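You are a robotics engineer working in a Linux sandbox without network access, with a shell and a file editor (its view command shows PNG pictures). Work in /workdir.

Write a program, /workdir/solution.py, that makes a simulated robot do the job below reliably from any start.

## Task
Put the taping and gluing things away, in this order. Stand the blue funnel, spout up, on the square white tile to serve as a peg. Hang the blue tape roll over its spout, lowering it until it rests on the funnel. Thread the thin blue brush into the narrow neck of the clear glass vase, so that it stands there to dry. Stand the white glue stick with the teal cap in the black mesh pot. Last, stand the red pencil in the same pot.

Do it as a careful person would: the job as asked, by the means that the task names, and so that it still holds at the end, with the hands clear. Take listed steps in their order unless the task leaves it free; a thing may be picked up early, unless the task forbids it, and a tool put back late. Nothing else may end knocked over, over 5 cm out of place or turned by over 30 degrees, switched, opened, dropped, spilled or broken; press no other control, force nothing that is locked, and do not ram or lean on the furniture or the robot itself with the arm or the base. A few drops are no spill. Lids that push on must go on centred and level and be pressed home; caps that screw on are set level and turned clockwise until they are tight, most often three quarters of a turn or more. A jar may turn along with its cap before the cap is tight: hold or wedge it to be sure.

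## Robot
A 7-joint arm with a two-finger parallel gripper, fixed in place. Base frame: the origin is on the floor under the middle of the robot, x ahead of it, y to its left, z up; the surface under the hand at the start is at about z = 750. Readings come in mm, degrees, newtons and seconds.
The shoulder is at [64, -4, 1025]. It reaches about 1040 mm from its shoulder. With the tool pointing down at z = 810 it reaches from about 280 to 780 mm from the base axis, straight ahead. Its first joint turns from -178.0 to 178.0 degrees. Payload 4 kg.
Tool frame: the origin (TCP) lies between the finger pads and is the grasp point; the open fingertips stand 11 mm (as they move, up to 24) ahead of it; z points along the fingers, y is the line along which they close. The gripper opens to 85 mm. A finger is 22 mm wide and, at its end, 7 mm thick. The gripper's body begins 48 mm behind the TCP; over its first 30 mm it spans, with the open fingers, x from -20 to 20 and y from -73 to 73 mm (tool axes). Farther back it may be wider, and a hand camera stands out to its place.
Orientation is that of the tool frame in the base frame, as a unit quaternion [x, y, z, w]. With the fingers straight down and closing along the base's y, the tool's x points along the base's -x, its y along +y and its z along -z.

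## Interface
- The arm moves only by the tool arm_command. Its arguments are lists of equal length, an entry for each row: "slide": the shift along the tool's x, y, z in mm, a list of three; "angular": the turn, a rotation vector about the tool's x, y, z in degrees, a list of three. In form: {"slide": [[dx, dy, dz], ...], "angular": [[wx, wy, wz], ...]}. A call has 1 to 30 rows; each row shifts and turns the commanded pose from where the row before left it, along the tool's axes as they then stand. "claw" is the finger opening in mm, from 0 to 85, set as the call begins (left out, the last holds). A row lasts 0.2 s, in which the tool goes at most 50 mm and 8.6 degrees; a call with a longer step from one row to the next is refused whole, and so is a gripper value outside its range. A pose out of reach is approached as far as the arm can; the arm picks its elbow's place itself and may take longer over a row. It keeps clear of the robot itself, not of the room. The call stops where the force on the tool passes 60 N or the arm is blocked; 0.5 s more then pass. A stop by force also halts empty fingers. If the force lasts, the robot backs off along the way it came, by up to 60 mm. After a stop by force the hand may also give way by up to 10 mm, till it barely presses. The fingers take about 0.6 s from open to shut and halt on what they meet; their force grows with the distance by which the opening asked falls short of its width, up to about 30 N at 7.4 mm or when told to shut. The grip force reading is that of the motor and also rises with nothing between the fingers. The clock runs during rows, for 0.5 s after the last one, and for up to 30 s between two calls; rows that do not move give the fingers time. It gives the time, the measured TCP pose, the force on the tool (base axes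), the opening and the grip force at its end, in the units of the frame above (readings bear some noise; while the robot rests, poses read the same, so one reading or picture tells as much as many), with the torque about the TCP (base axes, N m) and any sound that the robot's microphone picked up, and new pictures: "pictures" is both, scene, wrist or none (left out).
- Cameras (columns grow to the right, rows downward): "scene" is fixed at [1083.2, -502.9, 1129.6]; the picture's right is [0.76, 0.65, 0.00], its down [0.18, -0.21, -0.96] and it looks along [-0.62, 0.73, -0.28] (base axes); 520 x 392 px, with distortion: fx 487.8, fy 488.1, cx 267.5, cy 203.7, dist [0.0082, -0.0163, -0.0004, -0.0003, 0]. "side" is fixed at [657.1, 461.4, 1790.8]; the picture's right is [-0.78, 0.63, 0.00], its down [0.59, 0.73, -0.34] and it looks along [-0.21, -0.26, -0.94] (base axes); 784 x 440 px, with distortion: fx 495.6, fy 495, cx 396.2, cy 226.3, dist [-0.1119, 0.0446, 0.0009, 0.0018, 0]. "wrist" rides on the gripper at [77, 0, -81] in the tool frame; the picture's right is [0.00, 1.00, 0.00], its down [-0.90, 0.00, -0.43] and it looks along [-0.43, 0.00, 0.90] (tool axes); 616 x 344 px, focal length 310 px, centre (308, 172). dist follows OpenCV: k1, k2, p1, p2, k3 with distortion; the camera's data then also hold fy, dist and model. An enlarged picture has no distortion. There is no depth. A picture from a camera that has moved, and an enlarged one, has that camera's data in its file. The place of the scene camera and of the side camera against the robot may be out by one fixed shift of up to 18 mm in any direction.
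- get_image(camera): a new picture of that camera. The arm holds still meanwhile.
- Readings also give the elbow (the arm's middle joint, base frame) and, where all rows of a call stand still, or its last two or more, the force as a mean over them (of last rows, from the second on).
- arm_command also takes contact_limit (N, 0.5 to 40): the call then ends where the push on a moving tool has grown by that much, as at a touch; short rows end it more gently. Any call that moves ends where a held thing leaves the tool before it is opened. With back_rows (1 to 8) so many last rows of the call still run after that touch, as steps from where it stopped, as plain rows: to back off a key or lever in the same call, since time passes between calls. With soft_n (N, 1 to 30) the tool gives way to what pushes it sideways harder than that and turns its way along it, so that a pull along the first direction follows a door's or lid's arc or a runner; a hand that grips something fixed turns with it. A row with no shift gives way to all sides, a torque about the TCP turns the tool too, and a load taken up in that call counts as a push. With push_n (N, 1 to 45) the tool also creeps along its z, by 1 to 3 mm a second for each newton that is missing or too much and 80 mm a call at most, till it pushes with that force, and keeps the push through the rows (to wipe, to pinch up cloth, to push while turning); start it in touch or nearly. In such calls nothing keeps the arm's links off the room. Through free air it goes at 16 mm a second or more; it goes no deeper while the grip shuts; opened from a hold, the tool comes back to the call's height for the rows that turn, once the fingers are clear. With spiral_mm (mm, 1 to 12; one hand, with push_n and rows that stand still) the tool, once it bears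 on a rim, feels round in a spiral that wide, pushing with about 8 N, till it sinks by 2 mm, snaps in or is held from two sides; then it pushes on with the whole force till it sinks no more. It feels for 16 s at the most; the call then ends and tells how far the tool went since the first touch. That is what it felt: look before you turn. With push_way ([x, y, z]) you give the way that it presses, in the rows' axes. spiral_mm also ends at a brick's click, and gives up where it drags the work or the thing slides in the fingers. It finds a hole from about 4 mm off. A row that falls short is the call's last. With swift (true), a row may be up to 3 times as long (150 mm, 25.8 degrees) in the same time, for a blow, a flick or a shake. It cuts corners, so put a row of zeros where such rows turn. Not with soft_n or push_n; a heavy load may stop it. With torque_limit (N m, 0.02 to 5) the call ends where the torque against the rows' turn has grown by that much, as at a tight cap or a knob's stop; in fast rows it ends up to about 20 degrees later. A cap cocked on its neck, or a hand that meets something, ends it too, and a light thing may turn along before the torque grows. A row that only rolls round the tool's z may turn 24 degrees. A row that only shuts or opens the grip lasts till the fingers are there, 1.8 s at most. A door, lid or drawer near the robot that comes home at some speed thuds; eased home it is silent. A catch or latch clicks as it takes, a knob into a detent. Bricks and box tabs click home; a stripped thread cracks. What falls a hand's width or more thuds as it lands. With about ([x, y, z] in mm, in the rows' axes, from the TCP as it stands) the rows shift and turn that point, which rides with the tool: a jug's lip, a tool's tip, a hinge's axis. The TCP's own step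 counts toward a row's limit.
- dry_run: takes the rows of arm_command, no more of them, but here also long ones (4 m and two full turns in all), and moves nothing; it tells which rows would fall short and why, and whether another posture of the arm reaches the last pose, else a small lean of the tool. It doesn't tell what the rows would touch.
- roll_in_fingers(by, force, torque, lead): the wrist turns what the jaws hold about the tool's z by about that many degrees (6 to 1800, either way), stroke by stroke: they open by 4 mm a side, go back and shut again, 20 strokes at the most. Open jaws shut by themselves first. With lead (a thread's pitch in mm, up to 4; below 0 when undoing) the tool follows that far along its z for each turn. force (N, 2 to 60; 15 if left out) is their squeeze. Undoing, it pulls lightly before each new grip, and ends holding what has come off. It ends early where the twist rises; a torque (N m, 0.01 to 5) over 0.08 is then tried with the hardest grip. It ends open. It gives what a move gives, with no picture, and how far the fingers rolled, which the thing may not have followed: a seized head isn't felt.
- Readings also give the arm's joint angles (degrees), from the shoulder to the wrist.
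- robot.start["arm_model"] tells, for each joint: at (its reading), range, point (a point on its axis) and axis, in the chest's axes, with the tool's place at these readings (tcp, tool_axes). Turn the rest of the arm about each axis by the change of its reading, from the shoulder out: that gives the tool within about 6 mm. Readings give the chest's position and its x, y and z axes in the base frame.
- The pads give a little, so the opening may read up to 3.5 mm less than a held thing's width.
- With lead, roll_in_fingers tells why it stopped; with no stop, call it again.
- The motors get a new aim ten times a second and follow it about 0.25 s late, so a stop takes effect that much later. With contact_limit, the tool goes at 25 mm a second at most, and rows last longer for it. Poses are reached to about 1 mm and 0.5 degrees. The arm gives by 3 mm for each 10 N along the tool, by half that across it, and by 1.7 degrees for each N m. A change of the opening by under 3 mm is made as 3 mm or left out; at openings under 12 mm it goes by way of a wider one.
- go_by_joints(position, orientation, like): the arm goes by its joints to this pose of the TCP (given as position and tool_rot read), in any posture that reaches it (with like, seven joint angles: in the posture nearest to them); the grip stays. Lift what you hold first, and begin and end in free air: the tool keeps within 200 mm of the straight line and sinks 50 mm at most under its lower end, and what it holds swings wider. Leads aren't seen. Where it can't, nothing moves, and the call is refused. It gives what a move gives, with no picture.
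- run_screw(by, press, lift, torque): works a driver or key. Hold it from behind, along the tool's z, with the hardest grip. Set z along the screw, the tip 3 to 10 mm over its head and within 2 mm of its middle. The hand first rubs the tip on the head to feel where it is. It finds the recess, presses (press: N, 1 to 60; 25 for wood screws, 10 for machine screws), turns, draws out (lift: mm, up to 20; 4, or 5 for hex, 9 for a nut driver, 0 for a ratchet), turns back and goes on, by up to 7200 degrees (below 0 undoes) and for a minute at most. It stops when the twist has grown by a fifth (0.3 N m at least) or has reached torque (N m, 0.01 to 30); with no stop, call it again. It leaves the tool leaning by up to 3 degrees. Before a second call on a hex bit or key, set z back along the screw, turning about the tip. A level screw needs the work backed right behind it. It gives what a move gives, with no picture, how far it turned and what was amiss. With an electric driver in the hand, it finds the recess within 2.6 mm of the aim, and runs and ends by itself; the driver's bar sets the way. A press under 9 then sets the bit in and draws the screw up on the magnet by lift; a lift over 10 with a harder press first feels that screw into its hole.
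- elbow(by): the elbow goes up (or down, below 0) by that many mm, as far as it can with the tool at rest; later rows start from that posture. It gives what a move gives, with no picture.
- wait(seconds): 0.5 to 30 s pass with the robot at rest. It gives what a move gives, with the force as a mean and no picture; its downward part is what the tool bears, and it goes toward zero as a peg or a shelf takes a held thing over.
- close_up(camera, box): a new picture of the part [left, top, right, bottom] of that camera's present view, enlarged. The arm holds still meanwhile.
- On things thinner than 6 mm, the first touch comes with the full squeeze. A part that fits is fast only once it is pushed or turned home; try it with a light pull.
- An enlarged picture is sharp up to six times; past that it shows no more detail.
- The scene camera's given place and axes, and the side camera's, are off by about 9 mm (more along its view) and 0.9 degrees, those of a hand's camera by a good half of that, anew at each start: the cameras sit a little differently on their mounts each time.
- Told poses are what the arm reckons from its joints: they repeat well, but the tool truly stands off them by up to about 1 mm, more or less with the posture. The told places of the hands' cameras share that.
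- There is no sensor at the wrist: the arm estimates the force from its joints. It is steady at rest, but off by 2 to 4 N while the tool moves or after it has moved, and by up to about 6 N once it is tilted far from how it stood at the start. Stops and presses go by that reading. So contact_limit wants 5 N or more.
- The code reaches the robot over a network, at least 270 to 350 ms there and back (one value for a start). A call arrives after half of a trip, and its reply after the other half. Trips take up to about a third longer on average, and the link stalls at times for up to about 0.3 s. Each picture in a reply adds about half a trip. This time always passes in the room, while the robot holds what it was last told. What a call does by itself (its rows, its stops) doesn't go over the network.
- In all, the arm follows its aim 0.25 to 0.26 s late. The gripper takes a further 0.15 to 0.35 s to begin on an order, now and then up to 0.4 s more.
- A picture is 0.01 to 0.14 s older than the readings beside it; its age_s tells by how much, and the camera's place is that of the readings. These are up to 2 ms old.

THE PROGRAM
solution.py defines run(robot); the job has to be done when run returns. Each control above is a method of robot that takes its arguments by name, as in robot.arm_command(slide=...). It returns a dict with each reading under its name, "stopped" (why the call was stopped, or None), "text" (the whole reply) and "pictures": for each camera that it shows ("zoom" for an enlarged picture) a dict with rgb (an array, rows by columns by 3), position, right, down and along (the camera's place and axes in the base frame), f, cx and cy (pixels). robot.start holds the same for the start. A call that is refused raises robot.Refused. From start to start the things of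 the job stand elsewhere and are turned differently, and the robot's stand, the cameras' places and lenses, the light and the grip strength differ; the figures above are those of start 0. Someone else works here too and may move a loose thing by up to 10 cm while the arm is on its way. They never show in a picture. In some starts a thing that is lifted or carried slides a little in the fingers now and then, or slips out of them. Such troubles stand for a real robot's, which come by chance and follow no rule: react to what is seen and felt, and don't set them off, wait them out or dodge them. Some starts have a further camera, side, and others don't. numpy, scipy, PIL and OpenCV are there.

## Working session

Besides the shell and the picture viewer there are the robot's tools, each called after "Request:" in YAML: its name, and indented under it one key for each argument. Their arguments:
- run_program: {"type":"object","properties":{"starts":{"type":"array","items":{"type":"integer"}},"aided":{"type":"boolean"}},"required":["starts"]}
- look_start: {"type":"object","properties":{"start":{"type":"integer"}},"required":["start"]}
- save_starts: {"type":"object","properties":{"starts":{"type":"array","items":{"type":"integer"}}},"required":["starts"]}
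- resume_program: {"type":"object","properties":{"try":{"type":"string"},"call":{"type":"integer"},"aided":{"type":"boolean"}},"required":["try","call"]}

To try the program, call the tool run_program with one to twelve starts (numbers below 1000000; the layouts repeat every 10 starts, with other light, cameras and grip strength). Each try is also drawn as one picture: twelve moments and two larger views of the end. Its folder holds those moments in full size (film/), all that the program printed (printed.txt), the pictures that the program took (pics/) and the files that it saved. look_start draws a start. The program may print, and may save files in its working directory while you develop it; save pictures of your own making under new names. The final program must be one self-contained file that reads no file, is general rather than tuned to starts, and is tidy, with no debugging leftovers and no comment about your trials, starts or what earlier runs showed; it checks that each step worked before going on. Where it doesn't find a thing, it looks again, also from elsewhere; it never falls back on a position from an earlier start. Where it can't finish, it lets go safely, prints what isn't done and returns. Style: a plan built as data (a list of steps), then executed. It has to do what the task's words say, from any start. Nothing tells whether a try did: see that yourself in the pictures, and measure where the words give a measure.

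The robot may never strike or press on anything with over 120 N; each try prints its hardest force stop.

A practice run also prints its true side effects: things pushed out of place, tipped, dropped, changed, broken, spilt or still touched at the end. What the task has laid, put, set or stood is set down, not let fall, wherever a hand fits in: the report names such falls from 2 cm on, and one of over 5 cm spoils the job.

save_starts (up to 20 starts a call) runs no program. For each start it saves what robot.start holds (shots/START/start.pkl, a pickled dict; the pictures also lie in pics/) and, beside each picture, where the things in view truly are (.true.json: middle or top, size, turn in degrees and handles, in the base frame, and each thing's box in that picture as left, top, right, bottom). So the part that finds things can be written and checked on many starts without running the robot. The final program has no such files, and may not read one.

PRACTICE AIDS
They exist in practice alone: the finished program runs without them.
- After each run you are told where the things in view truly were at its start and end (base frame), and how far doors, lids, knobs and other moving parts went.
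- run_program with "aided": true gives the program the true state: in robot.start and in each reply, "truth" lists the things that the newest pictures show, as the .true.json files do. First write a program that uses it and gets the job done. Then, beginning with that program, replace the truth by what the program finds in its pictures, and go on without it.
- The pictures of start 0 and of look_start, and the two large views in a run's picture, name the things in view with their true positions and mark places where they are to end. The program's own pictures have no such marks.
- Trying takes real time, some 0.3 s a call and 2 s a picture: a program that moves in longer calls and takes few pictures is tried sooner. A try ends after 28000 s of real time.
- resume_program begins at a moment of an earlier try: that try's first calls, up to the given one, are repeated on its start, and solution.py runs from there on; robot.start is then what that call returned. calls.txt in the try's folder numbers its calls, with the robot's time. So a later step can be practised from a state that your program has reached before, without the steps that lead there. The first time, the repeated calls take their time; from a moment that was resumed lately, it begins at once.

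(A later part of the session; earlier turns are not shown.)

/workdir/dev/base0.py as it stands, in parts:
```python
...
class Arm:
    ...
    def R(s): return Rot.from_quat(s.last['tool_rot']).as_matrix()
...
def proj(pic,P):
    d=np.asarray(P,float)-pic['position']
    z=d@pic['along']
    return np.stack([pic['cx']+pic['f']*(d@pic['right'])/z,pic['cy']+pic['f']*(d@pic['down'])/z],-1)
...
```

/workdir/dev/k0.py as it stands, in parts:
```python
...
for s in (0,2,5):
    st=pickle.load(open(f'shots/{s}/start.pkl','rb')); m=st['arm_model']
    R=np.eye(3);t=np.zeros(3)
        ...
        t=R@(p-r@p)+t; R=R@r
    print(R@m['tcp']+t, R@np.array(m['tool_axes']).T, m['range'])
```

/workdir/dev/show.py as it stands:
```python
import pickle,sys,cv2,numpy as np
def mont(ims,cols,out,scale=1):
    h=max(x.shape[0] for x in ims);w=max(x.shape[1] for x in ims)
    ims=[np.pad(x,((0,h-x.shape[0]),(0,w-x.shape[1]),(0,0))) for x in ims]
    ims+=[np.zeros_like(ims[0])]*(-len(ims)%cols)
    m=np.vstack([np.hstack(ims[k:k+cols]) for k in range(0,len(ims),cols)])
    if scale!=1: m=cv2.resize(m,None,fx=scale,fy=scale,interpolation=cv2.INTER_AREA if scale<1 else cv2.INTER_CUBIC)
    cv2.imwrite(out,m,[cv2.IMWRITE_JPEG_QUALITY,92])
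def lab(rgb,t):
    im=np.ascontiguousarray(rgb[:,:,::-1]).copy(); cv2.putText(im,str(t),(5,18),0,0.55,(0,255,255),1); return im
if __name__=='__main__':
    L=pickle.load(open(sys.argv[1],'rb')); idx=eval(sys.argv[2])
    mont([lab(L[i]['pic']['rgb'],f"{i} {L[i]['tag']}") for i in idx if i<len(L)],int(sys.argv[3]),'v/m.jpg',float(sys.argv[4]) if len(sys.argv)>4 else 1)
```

Request:
run_program:
  starts: [2]

```text
start 2: the program ran to its end; ended at 56 s after 31 calls; force stops 0; side effects: none; picture: runs/003_start2/film.png
truly, at the start (base frame, mm): funnel middle [365.0, 672.0, 812.0], turned 170.0 degrees; ceramic tile top [247.0, 502.0, 758.0], turned -45.0 degrees; masking tape middle [416.0, 410.0, 762.0], turned -47.0 degrees; glue brush middle [694.0, 295.0, 755.0], turned -37.0 degrees; bud vase middle [497.0, 321.0, 825.0], turned -165.0 degrees; glue stick middle [532.0, 175.0, 798.0], turned 141.0 degrees; pen pot middle [737.0, -96.0, 799.0], turned 45.0 degrees; pencil middle [752.0, 43.0, 754.0], turned 108.0 degrees
truly, at the end (base frame, mm): funnel middle [365.0, 672.0, 812.0], turned 170.0 degrees; ceramic tile top [247.0, 502.0, 758.0], turned -45.0 degrees; masking tape middle [416.0, 410.0, 762.0], turned -47.0 degrees; glue brush middle [694.0, 295.0, 755.0], turned -37.0 degrees; bud vase middle [497.0, 321.0, 825.0], turned -165.0 degrees; glue stick middle [532.0, 175.0, 798.0], turned 141.0 degrees; pen pot middle [737.0, -96.0, 799.0], turned 45.0 degrees; pencil middle [752.0, 43.0, 754.0], turned 108.0 degrees; brooch plate middle [582.0, 391.0, 751.0], turned -45.0 degrees; small ball iron middle [814.0, 291.0, 763.0], turned -40.0 degrees; silk petal middle [779.0, 377.0, 759.0], its own corners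 [[754.0, 380.0, 757.0], [777.0, 350.0, 757.0], [804.0, 386.0, 761.0], [777.0, 401.0, 757.0]], 100% lying open; silk petal middle [775.0, 379.0, 756.0], its own corners [[748.0, 381.0, 756.0], [776.0, 349.0, 756.0], [804.0, 380.0, 757.0], [777.0, 406.0, 756.0]], 100% lying open; dish of fabric glue middle [522.0, 451.0, 756.0], turned -45.0 degrees; silk petal middle [805.0, 388.0, 756.0], its own corners [[780.0, 386.0, 756.0], [803.0, 361.0, 756.0], [826.0, 384.0, 757.0], [812.0, 418.0, 757.0]], 100% lying open; silk petal middle [738.0, 442.0, 756.0], its own corners [[711.0, 448.0, 757.0], [739.0, 416.0, 757.0], [772.0, 455.0, 756.0], [735.0, 469.0, 756.0]], 100% lying open; silk petal middle [828.0, 367.0, 757.0], its own corners [[804.0, 363.0, 758.0], [820.0, 342.0, 757.0], [853.0, 366.0, 757.0], [820.0, 398.0, 760.0]], 100% lying open
]
elbow: [240.0, 100.9, 1391.0]
chest position: [0.2, -0.3, 1024.9]
chest axes: [[1.0, 0.0, 0.0], [0.0, 1.0, 0.0], [0.0, 0.0, 1.0]]
move [ 520.  -20. 1000.] err [0.3 0.4 0.6] rot 0.51 None [30.9, 28.9, 52.9, 87.1, -23.4, 75.9, -87.9] [0.6, 1.5, 2.1] 20.5 21.0
claw 85 85.3 0.1 22.7
claw 45 45.1 0.1 25.4
claw 20 20.0 0.1 28.1
claw 8 8.4 0.1 30.8
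gj [-0.3  0.1 -0.1] 0.11454439553546139 [37.5, 34.2, 67.8, 87.9, -32.3, 79.8, -79.5] 2.900000000000002
t: 33.7
position: [519.7, -19.9, 999.9]
tool_rot: [-0.557, 0.831, 0.003, 0.002]
contact_force: [0.5, 1.2, 1.9]
torque: [-0.22, -0.09, 0.06]
width: 8.4
grasp_force: 0.1
joint angles: [37.5, 34.2, 67.8, 87.9, -32.3, 79.8, -79.5]
elbow: [257.1, 139.0, 1370.0]
chest position: [0.2, -0.3, 1024.9]
chest axes: [[1.0, 0.0, 0.0], [0.0, 1.0, 0.0], [0.0, 0.0, 1.0]]
move [ 520.  -20. 1060.] err [0.2 0.3 0.1] rot 0.23 None [37.3, 31.0, 68.8, 79.7, -29.1, 88.3, -82.9] [1.5, 1.0, 1.5] 8.4 35.0
move [ 520.  -20. 1000.] err [-0.6 -0.7  0.1] rot 0.19 None [37.4, 34.2, 67.9, 87.8, -32.3, 79.9, -79.4] [-0.3, 0.8, 3.1] 8.4 36.2
move [ 520.  -20. 1060.] err [ 0.9 -0.2  0.3] rot 0.10 None [37.1, 31.2, 68.8, 79.4, -29.3, 88.6, -82.8] [0.0, 1.1, 0.7] 8.4 37.6
move [ 520.  -20. 1000.] err [-0.4  0.2 -0.8] rot 0.10 None [37.1, 33.7, 66.7, 88.0, -31.6, 79.3, -80.1] [-0.9, 0.8, 1.2] 8.4 39.1
move [ 520.  -20. 1060.] err [-0.3  0.8  0.3] rot 0.10 None [37.4, 31.2, 69.1, 79.7, -29.3, 88.5, -82.8] [0.1, -0.4, 1.9] 8.4 40.5
move [ 520.  -20. 1000.] err [ 0.1 -0.6 -0.2] rot 0.10 None [37.0, 33.8, 66.8, 87.8, -31.7, 79.5, -80.0] [1.1, 1.0, 1.5] 8.4 41.9
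gj [-0.3  0.3 -0.2] 0.12846788723391844 [123.0, -87.7, 89.8, 119.3, 18.4, -2.6, -110.7] 6.399999999999999
t: 48.3
position: [599.7, 200.3, 1049.8]
tool_rot: [-0.353, 0.613, 0.353, 0.613]
contact_force: [0.7, -1.3, 0.8]
torque: [-0.25, 0.25, 0.25]
width: 8.4
grasp_force: 0.0
joint angles: [123.0, -87.7, 89.8, 119.3, 18.4, -2.6, -110.7]
elbow: [299.0, -346.1, 1047.9]
chest position: [0.2, -0.3, 1024.9]
chest axes: [[1.0, 0.0, 0.0], [0.0, 1.0, 0.0], [0.0, 0.0, 1.0]]
gj [ 0.1 -0.6 -0.2] 0.11163184506603366 [69.6, 46.6, 25.9, 107.1, 88.6, 69.5, 28.4] 8.0
t: 56.3
position: [600.1, 199.4, 1049.8]
tool_rot: [0.184, 0.683, -0.183, 0.683]
contact_force: [2.0, -0.3, -0.1]
torque: [-0.38, 0.0, -0.04]
width: 8.4
grasp_force: 0.0
joint angles: [69.6, 46.6, 25.9, 107.1, 88.6, 69.5, 28.4]
elbow: [172.9, 285.9, 1312.0]
chest position: [0.2, -0.3, 1024.9]
chest axes: [[1.0, 0.0, 0.0], [0.0, 1.0, 0.0], [0.0, 0.0, 1.0]]
```

```bash
cd /workdir; grep -E "^(gj|move|refus)" runs/003_start2/printed.txt | head -5; cat > dev/g1.py <<'EOF'
import pickle,cv2,numpy as np,sys
sys.path.insert(0,'dev')
from show import *; from base0 import *
L=pickle.load(open('runs/003_start2/log.pkl','rb'))
ims=[]
for e in L:
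    if e['cam']!='zoom': continue
    # rectify into the tool plane facing the camera
    pic=e['pic'];R=e['R'];p=e['p']
    ax=1 if e['tag'].startswith('yaw180') else 0
    u=np.arange(-110,110,0.5);z=np.arange(-230,50,0.5)
    U,Z=np.meshgrid(u,z)
    P=p+U[...,None]*R[:,ax]+Z[...,None]*R[:,2]
    uv=proj(pic,P).astype(np.float32)
    im=cv2.remap(pic['rgb'],uv[...,0],uv[...,1],cv2.INTER_CUBIC)
    im=(255*(im/255.)**0.6).astype(np.uint8)
    for g in range(-100,101,20): cv2.line(im,((g+110)*2,0),((g+110)*2,559),(255,0,0) if g==0 else (90,160,90),1)
    for g in range(-220,41,20): cv2.line(im,(0,(g+230)*2),(439,(g+230)*2),(255,0,0) if g==0 else (90,160,90),1)
    ims.append(lab(im,e['tag']))
mont([ims[i] for i in (1,2,4)],3,'v/m.jpg',1.2)
EOF
python3 dev/g1.py
```

```text
gj [-0.2  0.2 -0.3] 0.2767136635323496 [132.6, -47.8, 93.8, 87.9, 47.8, 88.8, 119.7] 2.2
move [ 520.  -20. 1000.] err [ 0.   0.1 -0.2] rot 0.58 None [132.0, -47.7, 93.5, 88.3, 47.7, 88.1, 119.4] [0.1, 1.4, 1.3] 85.3 3.2
gj [ 0.   0.2 -0.6] 0.29236101035866346 [31.4, 28.7, 53.0, 87.8, -23.1, 75.1, -87.6] 12.599999999999998
move [ 520.  -20. 1000.] err [0.3 0.4 0.6] rot 0.51 None [30.9, 28.9, 52.9, 87.1, -23.4, 75.9, -87.9] [0.6, 1.5, 2.1] 20.5 21.0
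gj [-0.3  0.1 -0.1] 0.11454439553546139 [37.5, 34.2, 67.8, 87.9, -32.3, 79.8, -79.5] 2.900000000000002
```

View /workdir/v/m.jpg

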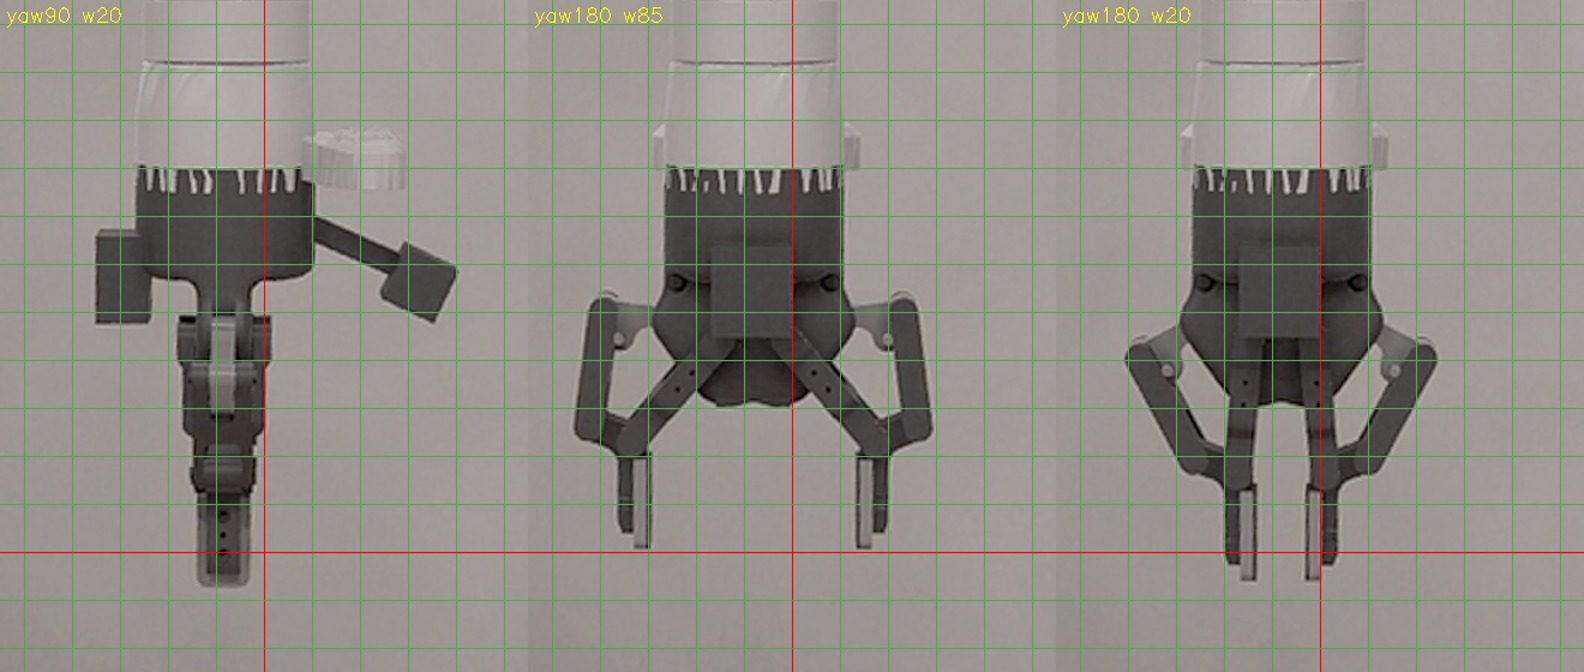

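```bash
mkdir -p /workdir/parts && cd /workdir && cat > parts/10_geometry.py <<'EOF'
"""Put the taping and gluing things away.

The hand camera is calibrated on the table top, every thing is found by matching
its known shape to the pictures, and the steps of PLAN are carried out in order,
each one checked by a fresh look. Units are millimetres, degrees and newtons.
"""
from dataclasses import dataclass, field
from itertools import product

import cv2
import numpy as np
from scipy.optimize import least_squares
from scipy.spatial.transform import Rotation

UP = np.array([0.0, 0.0, 1.0])
TABLE = 750.0


class Trouble(Exception):
    """A try at a step has failed; the step may be tried again."""


# ---------------------------------------------------------------- geometry

def unit(v):
    v = np.asarray(v, float)
    return v / np.maximum(np.linalg.norm(v, axis=-1, keepdims=True), 1e-9)


def heading(angle):
    """Level unit vector(s) at a compass angle."""
    a = np.radians(angle)
    return np.stack([np.cos(a), np.sin(a), np.zeros_like(a)], -1)


def azimuth(v):
    return np.degrees(np.arctan2(v[..., 1], v[..., 0]))


def angle_between(a, b):
    return np.degrees(np.arccos(np.clip(np.sum(unit(a) * unit(b), -1), -1, 1)))


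def level_distance(a, b):
    return float(np.hypot(*(np.asarray(a) - b)[:2]))


def turn(axis, angle):
    """Rotation matrices about one axis."""
    x, y, z = unit(axis)
    k = np.array([[0, -z, y], [z, 0, -x], [-y, x, 0]])
    a = np.radians(np.asarray(angle, float))[..., None, None]
    return np.eye(3) + np.sin(a) * k + (1 - np.cos(a)) * (k @ k)


def pointing(yaw, pitch=0.0, roll=0.0):
    """Tool pointing down with its camera on the side `yaw`.

    A positive pitch swings the fingers toward that side, which puts the camera
    on top; roll leans the tool about the level line toward that side.
    """
    return turn(UP, yaw) @ turn([1, 0, 0], roll) @ turn([0, 1, 0], -pitch) @ np.diag([1.0, -1, -1])


def pose(position, rotation):
    out = np.eye(4)
    out[:3, :3], out[:3, 3] = rotation, position
    return out


def shifted(frame, by):
    return pose(frame[:3, 3] + by, frame[:3, :3])


def apply(frame, points):
    return points @ np.swapaxes(frame[..., :3, :3], -1, -2) + (
        frame[..., :3, 3] if np.ndim(points) == 1 else frame[..., None, :3, 3])


def turn_between(a, b):
    """Rotation vector (degrees, in a's axes) that leads from pose a to pose b."""
    return Rotation.from_matrix(a[:3, :3].T @ b[:3, :3]).as_rotvec(degrees=True)


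def straight(a, b, step=40.0, angle=8.0):
    """Poses along the straight way from a to b, both included."""
    shift, spin = b[:3, 3] - a[:3, 3], turn_between(a, b)
    count = int(max(1, np.ceil(np.linalg.norm(shift) / step), np.ceil(np.linalg.norm(spin) / angle)))
    return np.array([pose(a[:3, 3] + s * shift,
                          a[:3, :3] @ Rotation.from_rotvec(s * spin, degrees=True).as_matrix())
                     for s in np.linspace(0, 1, count + 1)])


EOF
cat > parts/20_kin.py <<'EOF'
# ---------------------------------------------------------------- the arm's model

def finger_reach(opening):
    """How far the fingertips stand ahead of the TCP."""
    return 24.0 - 13.0 * (opening / 85.0) ** 2.4


def hand_balls(opening):
    """Balls (x, y, z, radius, height needed over the table) that cover the hand."""
    half, tip = opening / 2, finger_reach(opening)
    balls = [(0, 0, -65, 23, 45), (0, 25, -85, 23, 45), (0, -25, -85, 23, 45),
             (0, 0, -122, 40, 65), (-42, 0, -103, 25, 48), (60, 0, -113, 15, 40),
             (82, 0, -101, 24, 48), (58, 22, -152, 28, 55), (58, -22, -152, 28, 55)]
    balls += [(0, 0, z, 44, 80) for z in (-165, -205, -245)] + [(0, 0, -305, 58, 100)]
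    for side in (-1, 1):
        balls += [(x, side * (half + 6), tip - back, 8, -99) for x in (-5, 5) for back in (7, 19, 31)]
        balls += [(0, side * (half + 14), tip - 48, 17, 20), (0, side * (37 + 0.5 * half), -42, 18, 30),
                  (0, side * (51 + 0.2 * half), -68, 20, 40)]
    return np.array(balls, float)


class Kinematics:
    """Forward and inverse kinematics of the shoulder-elbow-wrist arm.

    A posture is fixed by the upper arm's twist (joint 3) and the side to which
    the wrist bends (the sign of joint 6).
    """

    def __init__(self, start):
        model = start["arm_model"]
        self.chest = np.array(start["chest position"], float)
        self.at, self.axes = np.array(model["at"]), np.array(model["axis"])
        self.points = np.array(model["point"]) + self.chest
        self.range = np.array(model["range"])
        self.tool = pose(np.array(model["tcp"]) + self.chest, np.array(model["tool_axes"]).T)
        self.upright, joints = self.forward(np.zeros(7))
        self.shoulder = np.array([*joints[0, :2], joints[1, 2]])
        self.upper, self.fore = joints[3, 2] - joints[1, 2], joints[5, 2] - joints[3, 2]
        self.hand = self.upright[2, 3] - joints[5, 2]

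    def forward(self, q):
        """Tool pose(s) and the places of the seven joints."""
        frame, joints = np.broadcast_to(np.eye(4), q.shape[:-1] + (4, 4)), []
        for i, (axis, point) in enumerate(zip(self.axes, self.points)):
            joints.append(apply(frame, point))
            link = np.zeros(frame.shape)
            link[..., :3, :3] = turn(axis, q[..., i] - self.at[i])
            link[..., :3, 3], link[..., 3, 3] = point - link[..., :3, :3] @ point, 1
            frame = frame @ link
        return frame @ self.tool, np.stack(joints, -2)

    def inverse(self, frames, twist, side):
        """Joint angles for the poses; out of reach, the elbow comes out straight."""
        wrist = frames[..., :3, 3] - self.hand * frames[..., :3, 2] - self.shoulder
        twist = np.broadcast_to(np.radians(twist), wrist.shape[:-1])
        for last in (False, True):
            span = np.sum(wrist ** 2, -1) - self.upper ** 2 - self.fore ** 2
            elbow = np.arccos(np.clip(span / (2 * self.upper * self.fore), -1, 1))
            x, y = self.fore * np.sin(elbow) * np.cos(twist), -self.fore * np.sin(elbow) * np.sin(twist)
            z = self.upper + self.fore * np.cos(elbow)
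            lean = np.arccos(np.clip(wrist[..., 2] / np.hypot(x, z), -1, 1)) - np.arctan2(x, z)
            pan = np.arctan2(wrist[..., 1], wrist[..., 0]) - np.arctan2(y, x * np.cos(lean) + z * np.sin(lean))
            arm = np.degrees([pan, lean, twist, elbow])
            forearm = turn(UP, arm[0]) @ turn([0, 1, 0], arm[1]) @ turn(-UP, arm[2]) @ turn([0, 1, 0], arm[3])
            m = np.swapaxes(forearm, -1, -2) @ frames[..., :3, :3] @ self.upright[:3, :3].T
            rest = np.degrees([-np.arctan2(side * m[..., 1, 2], side * m[..., 0, 2]),
                               side * np.arccos(np.clip(m[..., 2, 2], -1, 1)),
                               -np.arctan2(side * m[..., 2, 1], -side * m[..., 2, 0])])
            q = np.stack([*arm, *rest], -1)
            if not last:
                miss = frames[..., :3, 3] - self.forward(q)[0][..., :3, 3]
                wrist = wrist + miss * (elbow > 0)[..., None]
        return q

    def slack(self, q):
        """Degrees left to the nearest joint limit, stretched elbow or straight wrist."""
        room = np.minimum(q - self.range[:, 0], self.range[:, 1] - q)
        room[..., 0] = np.minimum(room[..., 0], 135 - np.abs(q[..., 0]))
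        room[..., 3] = np.minimum(room[..., 3], q[..., 3] - 6)
        return np.minimum(room.min(-1), np.abs(q[..., 5]) - 8)

    def balls(self, q, hand):
        """Centres of the hand's balls and of balls along the arm, with radii and heights needed."""
        frames, joints = self.forward(q)
        arm = [joints[..., a, :] + s * (joints[..., a + 2, :] - joints[..., a, :])
               for a, shares in ((1, (0.6, 0.8)), (3, (0.0, 0.2, 0.4, 0.6, 0.8))) for s in shares]
        centres = np.concatenate([apply(frames, hand[:, :3]), np.stack(arm, -2)], -2)
        return centres, np.append(hand[:, 3], [60] * 7), np.append(hand[:, 4], [150] * 7)


EOF
cat > dev/k1.py <<'EOF'
import pickle,time
exec(open('parts/10_geometry.py').read()+open('parts/20_kin.py').read())
np.set_printoptions(precision=2,suppress=True,linewidth=150)
st=pickle.load(open('shots/2/start.pkl','rb')); K=Kinematics(st)
print(K.shoulder,K.upper,K.fore,K.hand)
for q in ([132.6, -47.8, 93.8, 87.9, 47.8, 88.8, 119.7],[69.6, 46.6, 25.9, 107.1, 88.6, 69.5, 28.4],[-1.9, 68.9, -60.6, 9.4, 57.9, 106.2, 175.1],[62.2, 58.5, -14.8, 21.8, 12.7, 100.3, 172.4],[10,30,-20,100,40,-70,50]):
    q=np.array(q,float);T,_=K.forward(q); q2=K.inverse(T,q[2],np.sign(q[5])); print(T[:3,3],q2-q,K.forward(q2)[0][:3,3]-T[:3,3])
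T=np.array([pose([600,100,900],pointing(a,20)) for a in np.arange(0,360,0.1)])
t=time.time();q=K.inverse(T,0,1);c=K.balls(q,hand_balls(20));print(time.time()-t,c[0].shape,q[0])
print([finger_reach(w) for w in (0,20,45,85)])
EOF
python3 dev/k1.py
```

```text
[  60.2   -0.3 1024.9] 420.71822433510965 314.3618610800406 309.50092365165847
[519.91 -20.25 999.76] [ -89.83   97.72    0.     -0.06  -97.54    5.39 -273.46] [0.51 0.88 0.37]
[ 600.21  199.41 1048.98] [ 0.   -0.    0.   -0.02 -0.01  0.    0.03] [0.02 0.05 0.05]
[748.44  16.2  965.42] [ 0.26  0.15  0.   -0.68  0.19  0.22  0.35] [ 0.35 -0.1   0.09]
[342.69 602.27 994.37] [ 0.01  0.03 -0.   -0.06  0.01  0.04  0.01] [0.01 0.02 0.01]
[ 586.18  428.37 1337.56] [ 0.   -0.    0.   -0.01  0.    0.01 -0.  ] [0.02 0.01 0.04]
0.030086994171142578 (3600, 38, 3) [ 12.85  29.07   0.   100.88   8.54  30.79 -19.44]
[24.0, 23.596531233852573, 21.174808027000758, 11.0]
```

```bash
cd /workdir && cat > parts/30_motion.py <<'EOF'
# ---------------------------------------------------------------- motion

@dataclass
class Way:
    """Tool poses to be run through in a straight line, and the posture to begin them in."""
    frames: np.ndarray
    joints: np.ndarray
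    cost: float
    index: int


class Arm:
    """Moves the arm among the known things without touching them."""

    POSTURES = list(product((0, -25, 25, -50, 50, -75, 75), (1, -1)))

    def __init__(self, robot, things):
        self.robot, self.things = robot, things
        self.reply = robot.start
        self.model = Kinematics(robot.start)
        self.load = np.zeros((0, 5))

    @property
    def frame(self):
        return pose(self.reply["position"], Rotation.from_quat(self.reply["tool_rot"]).as_matrix())

    @property
    def joints(self):
        return np.array(self.reply["joint angles"], float)

    @property
    def opening(self):
        return self.reply["width"]

    def clearance(self, q, hand, ignore=()):
        """Least gap between the arm and the table or the things on it."""
        centres, radii, heights = self.model.balls(q, hand)
        gap = (centres[..., 2] - TABLE - heights).min(-1) + 15
        for name, thing in self.things.items():
            if name not in ignore:
                gap = np.minimum(gap, (thing.distance(centres) - radii).min(-1))
        return gap

    def rate(self, options, opening, ignore=(), extra=0.0):
        """For each option (a row of poses), its best Way; the cost is infinite where there is none."""
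        options = np.asarray(options)
        hand, costs, firsts = hand_balls(opening), [], []
        for twist, side in self.POSTURES:
            q = self.model.inverse(options, twist, side)
            slack = self.model.slack(q).min(-1)
            good = (slack > 2) & (np.abs(np.diff(q, axis=1)).max((1, 2), initial=0) < 60)
            gap = np.full(len(q), -1.0)
            if good.any():
                gap[good] = self.clearance(q[good], hand, ignore).min(-1)
            cost = (0.12 * np.maximum(20 - slack, 0) ** 2 + 0.06 * np.maximum(30 - gap, 0) ** 2
                    + 0.1 * abs(twist) + 0.04 * np.abs(q[:, 0] - self.joints).max(-1) + extra)
            costs.append(np.where(gap > 2, cost, np.inf))
            firsts.append(q[:, 0])
        best = np.argmin(costs, 0)
        return [Way(options[i], firsts[b][i], costs[b][i], i) for i, b in enumerate(best)]

    def choose(self, options, opening, ignore=(), extra=0.0):
        way = min(self.rate(options, opening, ignore, extra), key=lambda w: w.cost)
        if not np.isfinite(way.cost):
            raise Trouble("no clear posture reaches the place")
        return way

    def follow(self, frames, **options):
        """Run through the poses; returns why the arm stopped, or None."""
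        for first in range(0, len(frames), 30):
            part = [self.frame, *frames[first:first + 30]]
            slide = [(a[:3, :3].T @ (b[:3, 3] - a[:3, 3])).tolist() for a, b in zip(part, part[1:])]
            angular = [turn_between(a, b).tolist() for a, b in zip(part, part[1:])]
            self.reply = self.robot.arm_command(slide=slide, angular=angular, **options)
            if self.reply["stopped"]:
                return self.reply["stopped"]
        return None

    def line(self, goal, step=35.0, **options):
        return self.follow(straight(self.frame, goal, step, 7.0)[1:], **options)

    def reach(self, goal, step=35.0):
        """Go straight to a pose, and make sure of having got there."""
        for allowed in (1.5, 3.0):
            stopped = self.line(goal, step)
            if stopped:
                raise Trouble(f"the arm stopped: {stopped}")
            if np.linalg.norm(self.frame[:3, 3] - goal[:3, 3]) < allowed:
                return
        raise Trouble("the arm fell short")

    def grip(self, opening):
        self.reply = self.robot.arm_command(slide=[[0, 0, 0]], angular=[[0, 0, 0]], claw=float(opening))
        return self.opening

    def posture_along(self, frames, first, last):
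        """Joint angles along a straight way between two postures, or None if the arm can't follow it."""
        side = np.sign(last[5])
        q = self.model.inverse(frames, np.linspace(first[2], last[2], len(frames)), side)
        smooth = np.abs(np.diff([first, *q, last], axis=0)).max() < 25
        return q if smooth and self.model.slack(q).min() > 0 else None

    def raised(self, frame, q, lift):
        """The pose raised by `lift`, drawn in toward the shoulder where the reach asks for it."""
        inward = -heading(azimuth(frame[:3, 3] - self.model.shoulder))
        for pull in (0, 0.3, 0.6) if lift else ():
            frames = straight(frame, shifted(frame, lift * (UP + pull * inward)), 20)
            path = self.model.inverse(frames, q[2], np.sign(q[5]))
            if self.posture_along(frames, q, path[-1]) is not None:
                return frames[-1], path
        return (None, None) if lift else (frame, q[None])

    def route(self, goal, joints):
        """The lowest clear route to a posture: up, across (straight or by joints), and down."""
        hand = np.vstack([hand_balls(self.opening), self.load])
        ends = self.clearance(np.array([self.joints, joints]), hand).min()
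        lifts, routes = (0, 30, 70, 120, 180, 250), []
        ups = [self.raised(self.frame, self.joints, lift) for lift in lifts]
        downs = [self.raised(goal, joints, lift) for lift in lifts]
        for (lift_a, (a, up)), (lift_b, (b, down)) in product(zip(lifts, ups), zip(lifts, downs)):
            if a is None or b is None:
                continue
            sweep = np.linspace(up[-1], down[-1], int(np.abs(up[-1] - down[-1]).max() / 2) + 2)
            for by_joints, across in ((False, self.posture_along(straight(a, b, 15, 4), up[-1], down[-1])),
                                      (True, sweep)):
                if across is not None:
                    gap = self.clearance(across, hand).min()
                    gap_ends = self.clearance(np.vstack([up, down]), hand).min()
                    if gap > min(ends - 2, 8) and gap_ends > min(ends - 2, 5):
                        cost = lift_a + lift_b + 150 * by_joints + 12 * max(35 - gap, 0)
                        routes.append((cost, a, b, across if by_joints else None))
        if not routes:
            raise Trouble("no clear route")
        return min(routes, key=lambda r: r[0])[1:]

    def swing(self, path, goal):
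        """Go along a path of joint angles in a few legs, ending at the pose `goal`."""
        legs = int(np.abs(path[-1] - path[0]).max() / 70) + 1
        for leg in range(1, legs + 1):
            q = path[(len(path) - 1) * leg // legs]
            frame = goal if leg == legs else self.model.forward(q)[0]
            try:
                self.reply = self.robot.go_by_joints(
                    position=frame[:3, 3].tolist(), like=q.tolist(),
                    orientation=Rotation.from_matrix(frame[:3, :3]).as_quat().tolist())
            except self.robot.Refused as refusal:
                if leg == legs:
                    raise Trouble(f"the move was refused: {refusal}") from None
            if self.reply["stopped"]:
                raise Trouble(f"the arm stopped: {self.reply['stopped']}")

    def travel(self, way):
        """Go through free air to the first pose of a Way, in its posture."""
        goal = way.frames[0]
        above_here, above_goal, sweep = self.route(goal, way.joints)
        if level_distance(above_here[:3, 3], self.frame[:3, 3]) + above_here[2, 3] - self.frame[2, 3] > 5:
            self.reach(above_here)
        if sweep is None:
            self.line(above_goal)
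        else:
            self.swing(sweep, above_goal)
        wanted = self.model.inverse(above_goal, way.joints[2], np.sign(way.joints[5]))
        if np.abs(self.joints - wanted).max() > 10:
            self.swing(np.array([self.joints, wanted]), above_goal)
        if np.linalg.norm(self.frame[:3, 3] - goal[:3, 3]) > 1.5:
            self.reach(goal)


EOF
cat > dev/x3.py <<'EOF'
import pickle
CAM=pose([77,0,-81],np.array([[0,1,0],[-.9027,0,-.4304],[-.4304,0,.9027]]).T)
class Cyl:
    def __init__(s,t): s.c=np.array(t['centre']); s.r=t['size'][1]/2+5; s.top=t['foot_top_z'][1]
    def distance(s,P): return np.hypot(np.maximum(np.hypot(P[...,0]-s.c[0],P[...,1]-s.c[1])-s.r,0),np.maximum(P[...,2]-s.top,0))
def run(robot):
    T={t['name']:t for t in robot.start['truth'] if 'centre' in t}
    arm=Arm(robot,{n:Cyl(T[n]) for n in ('funnel','bud vase','pen pot','glue stick') if n in T})
    log=[dict(tag='start',cam=c,pic=p,frame=arm.frame,w=85,truth=robot.start['truth']) for c,p in robot.start['pictures'].items()]
    def keep(tag,r):
        for c,p in r['pictures'].items(): log.append(dict(tag=tag,cam=c,pic=p,frame=arm.frame,w=arm.opening,truth=r.get('truth')))
    def aim(P,dist,yaw,pitch,roll=0):
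        R=pointing(yaw,pitch,roll)
        return pose(P-R@(CAM[:3,3]+CAM[:3,2]*dist),R)
    base=arm.model.shoulder*[1,1,0]+UP*750
    for az,r,dyaw,pitch in ((65,560,0,25),(25,560,0,25),(-15,560,0,25),(-10,620,115,10),(25,620,115,10),(60,620,-115,10)):
        F=aim(base+heading(az)*r,430,az+dyaw,pitch)
        try:
            w=arm.choose([[F]],85); arm.travel(w)
        except Trouble as e: print(az,dyaw,e); continue
        print(az,dyaw,np.round(F[:3,3]),np.round(w.joints),arm.joints,arm.reply['t'])
        keep('survey',robot.get_image(camera='wrist'))
    for n in ['funnel','masking tape','bud vase','glue stick','pencil','glue brush','pen pot']:
        if n not in T: continue
        P=np.array(T[n]['centre'])
        g=list(product(range(0,360,30),(0,12,25,38),(-15,0,15)))
        opts=[[aim(P,270,*x)] for x in g]
        try:
            w=arm.choose(opts,85,extra=np.array([0.3*angle_between(o[0][:3,:3]@CAM[:3,2],-UP) for o in opts])); arm.travel(w)
        except Trouble as e: print(n,e); continue
        print(n,g[w.index],np.round(w.joints),arm.joints,arm.reply['t'])
        keep(n,robot.close_up(camera='wrist',box=[103,57,513,287]))
    pickle.dump(log,open('log.pkl','wb'))
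EOF
cat parts/10* parts/20* parts/30* dev/x3.py > solution.py
```

```text
(no output)
```

Request:
run_program:
  starts: [2]
  aided: true

```text
start 2: the program ran to its end; ended at 82 s after 39 calls; force stops 0; side effects: none; picture: runs/004_start2/film.png
truly, at the start (base frame, mm): funnel middle [365.0, 672.0, 812.0], turned 170.0 degrees; ceramic tile top [247.0, 502.0, 758.0], turned -45.0 degrees; masking tape middle [416.0, 410.0, 762.0], turned -47.0 degrees; glue brush middle [694.0, 295.0, 755.0], turned -37.0 degrees; bud vase middle [497.0, 321.0, 825.0], turned -165.0 degrees; glue stick middle [532.0, 175.0, 798.0], turned 141.0 degrees; pen pot middle [737.0, -96.0, 799.0], turned 45.0 degrees; pencil middle [752.0, 43.0, 754.0], turned 108.0 degrees
truly, at the end (base frame, mm): funnel middle [365.0, 672.0, 812.0], turned 170.0 degrees; ceramic tile top [247.0, 502.0, 758.0], turned -45.0 degrees; masking tape middle [416.0, 410.0, 762.0], turned -47.0 degrees; glue brush middle [694.0, 295.0, 755.0], turned -37.0 degrees; bud vase middle [497.0, 321.0, 825.0], turned -165.0 degrees; glue stick middle [532.0, 175.0, 798.0], turned 141.0 degrees; pen pot middle [737.0, -96.0, 799.0], turned 45.0 degrees; pencil middle [752.0, 43.0, 754.0], turned 108.0 degrees; petal tray middle [884.0, -176.0, 759.0], turned -45.0 degrees; long lighter middle [999.0, 13.0, 760.0], turned -45.0 degrees
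65 0 [ 283.  478. 1074.] [65. 13.  0. 92. -0. 50.  0.] [64.5 12.8 -0.2 92.1 -0.2 50.1  0.5] 10.3
25 0 [ 539.  223. 1074.] [25. 13.  0. 92. -0. 50.  0.] [26.  12.9  1.6 91.9 -0.7 50.4  0.8] 15.9
-15 0 [ 570. -137. 1074.] [-15.  13.   0.  92.  -0.  50.   0.] [-13.1  12.9   2.4  92.   -0.6  50.2   0.5] 21.5
-10 115 [ 657.  -57. 1071.] [-10.  48.   0.  29.  -9. 107. 113.] [-10.5  48.4  -1.8  28.4  -8.  107.2 112.1] 28.7
25 115 [ 581.  296. 1071.] [ 25.  48.   0.  29.  -9. 107. 113.] [ 24.1  48.5  -2.9  28.5  -7.2 107.1 112.1] 33.8
60 -115 [ 401.  493. 1071.] [  60.   48.    0.   29.    9.  107. -112.] [  60.3   48.4    1.2   28.5    8.9  107.3 -112.3] 50.1
funnel (30, 25, 0) [ 74.  46.   0.  55.  20.  62. -51.] [ 70.3  46.5  -9.8  54.6  27.6  63.5 -54.7] 54.5
masking tape (0, 25, 0) [ 65.  29.   0.  98.  32.  47. -86.] [ 65.8  28.4   1.4  98.4  30.8  46.1 -84.9] 58.5
bud vase (0, 25, 0) [ 50.  20.   0.  98.  26.  48. -65.] [ 49.8  20.2   0.6  98.2  25.5  47.6 -64.6] 62.7
glue stick (0, 25, 0) [ 29.  14.   0. 113.  23.  33. -46.] [ 31.1  14.1   2.2 113.1  21.3  32.2 -44.8] 65.3
pencil (0, 25, 0) [ 5. 38.  0. 82.  3. 35. -7.] [  1.4  38.2  -5.3  82.2   9.5  35.1 -11.3] 72.2
glue brush (30, 25, 0) [23. 39.  0. 81. -5. 36. 10.] [23.  38.6 -0.6 80.5 -3.9 36.3  9.1] 77.1
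pen pot (0, 25, 0) [-11.  34.   0.  80.  -7.  41.  15.] [ -9.5  34.1   2.7  80.7 -10.4  40.9  18. ] 80.9
```

```bash
cd /workdir && sed -i '/print(az,dyaw,np.round/d;/print(n,g\[w.index\]/d' dev/x3.py && cat parts/10* parts/20* parts/30* dev/x3.py > solution.py; python3 dev/show.py runs/004_start2/log.pkl "range(3,15)" 3
```

```text
(no output)
```

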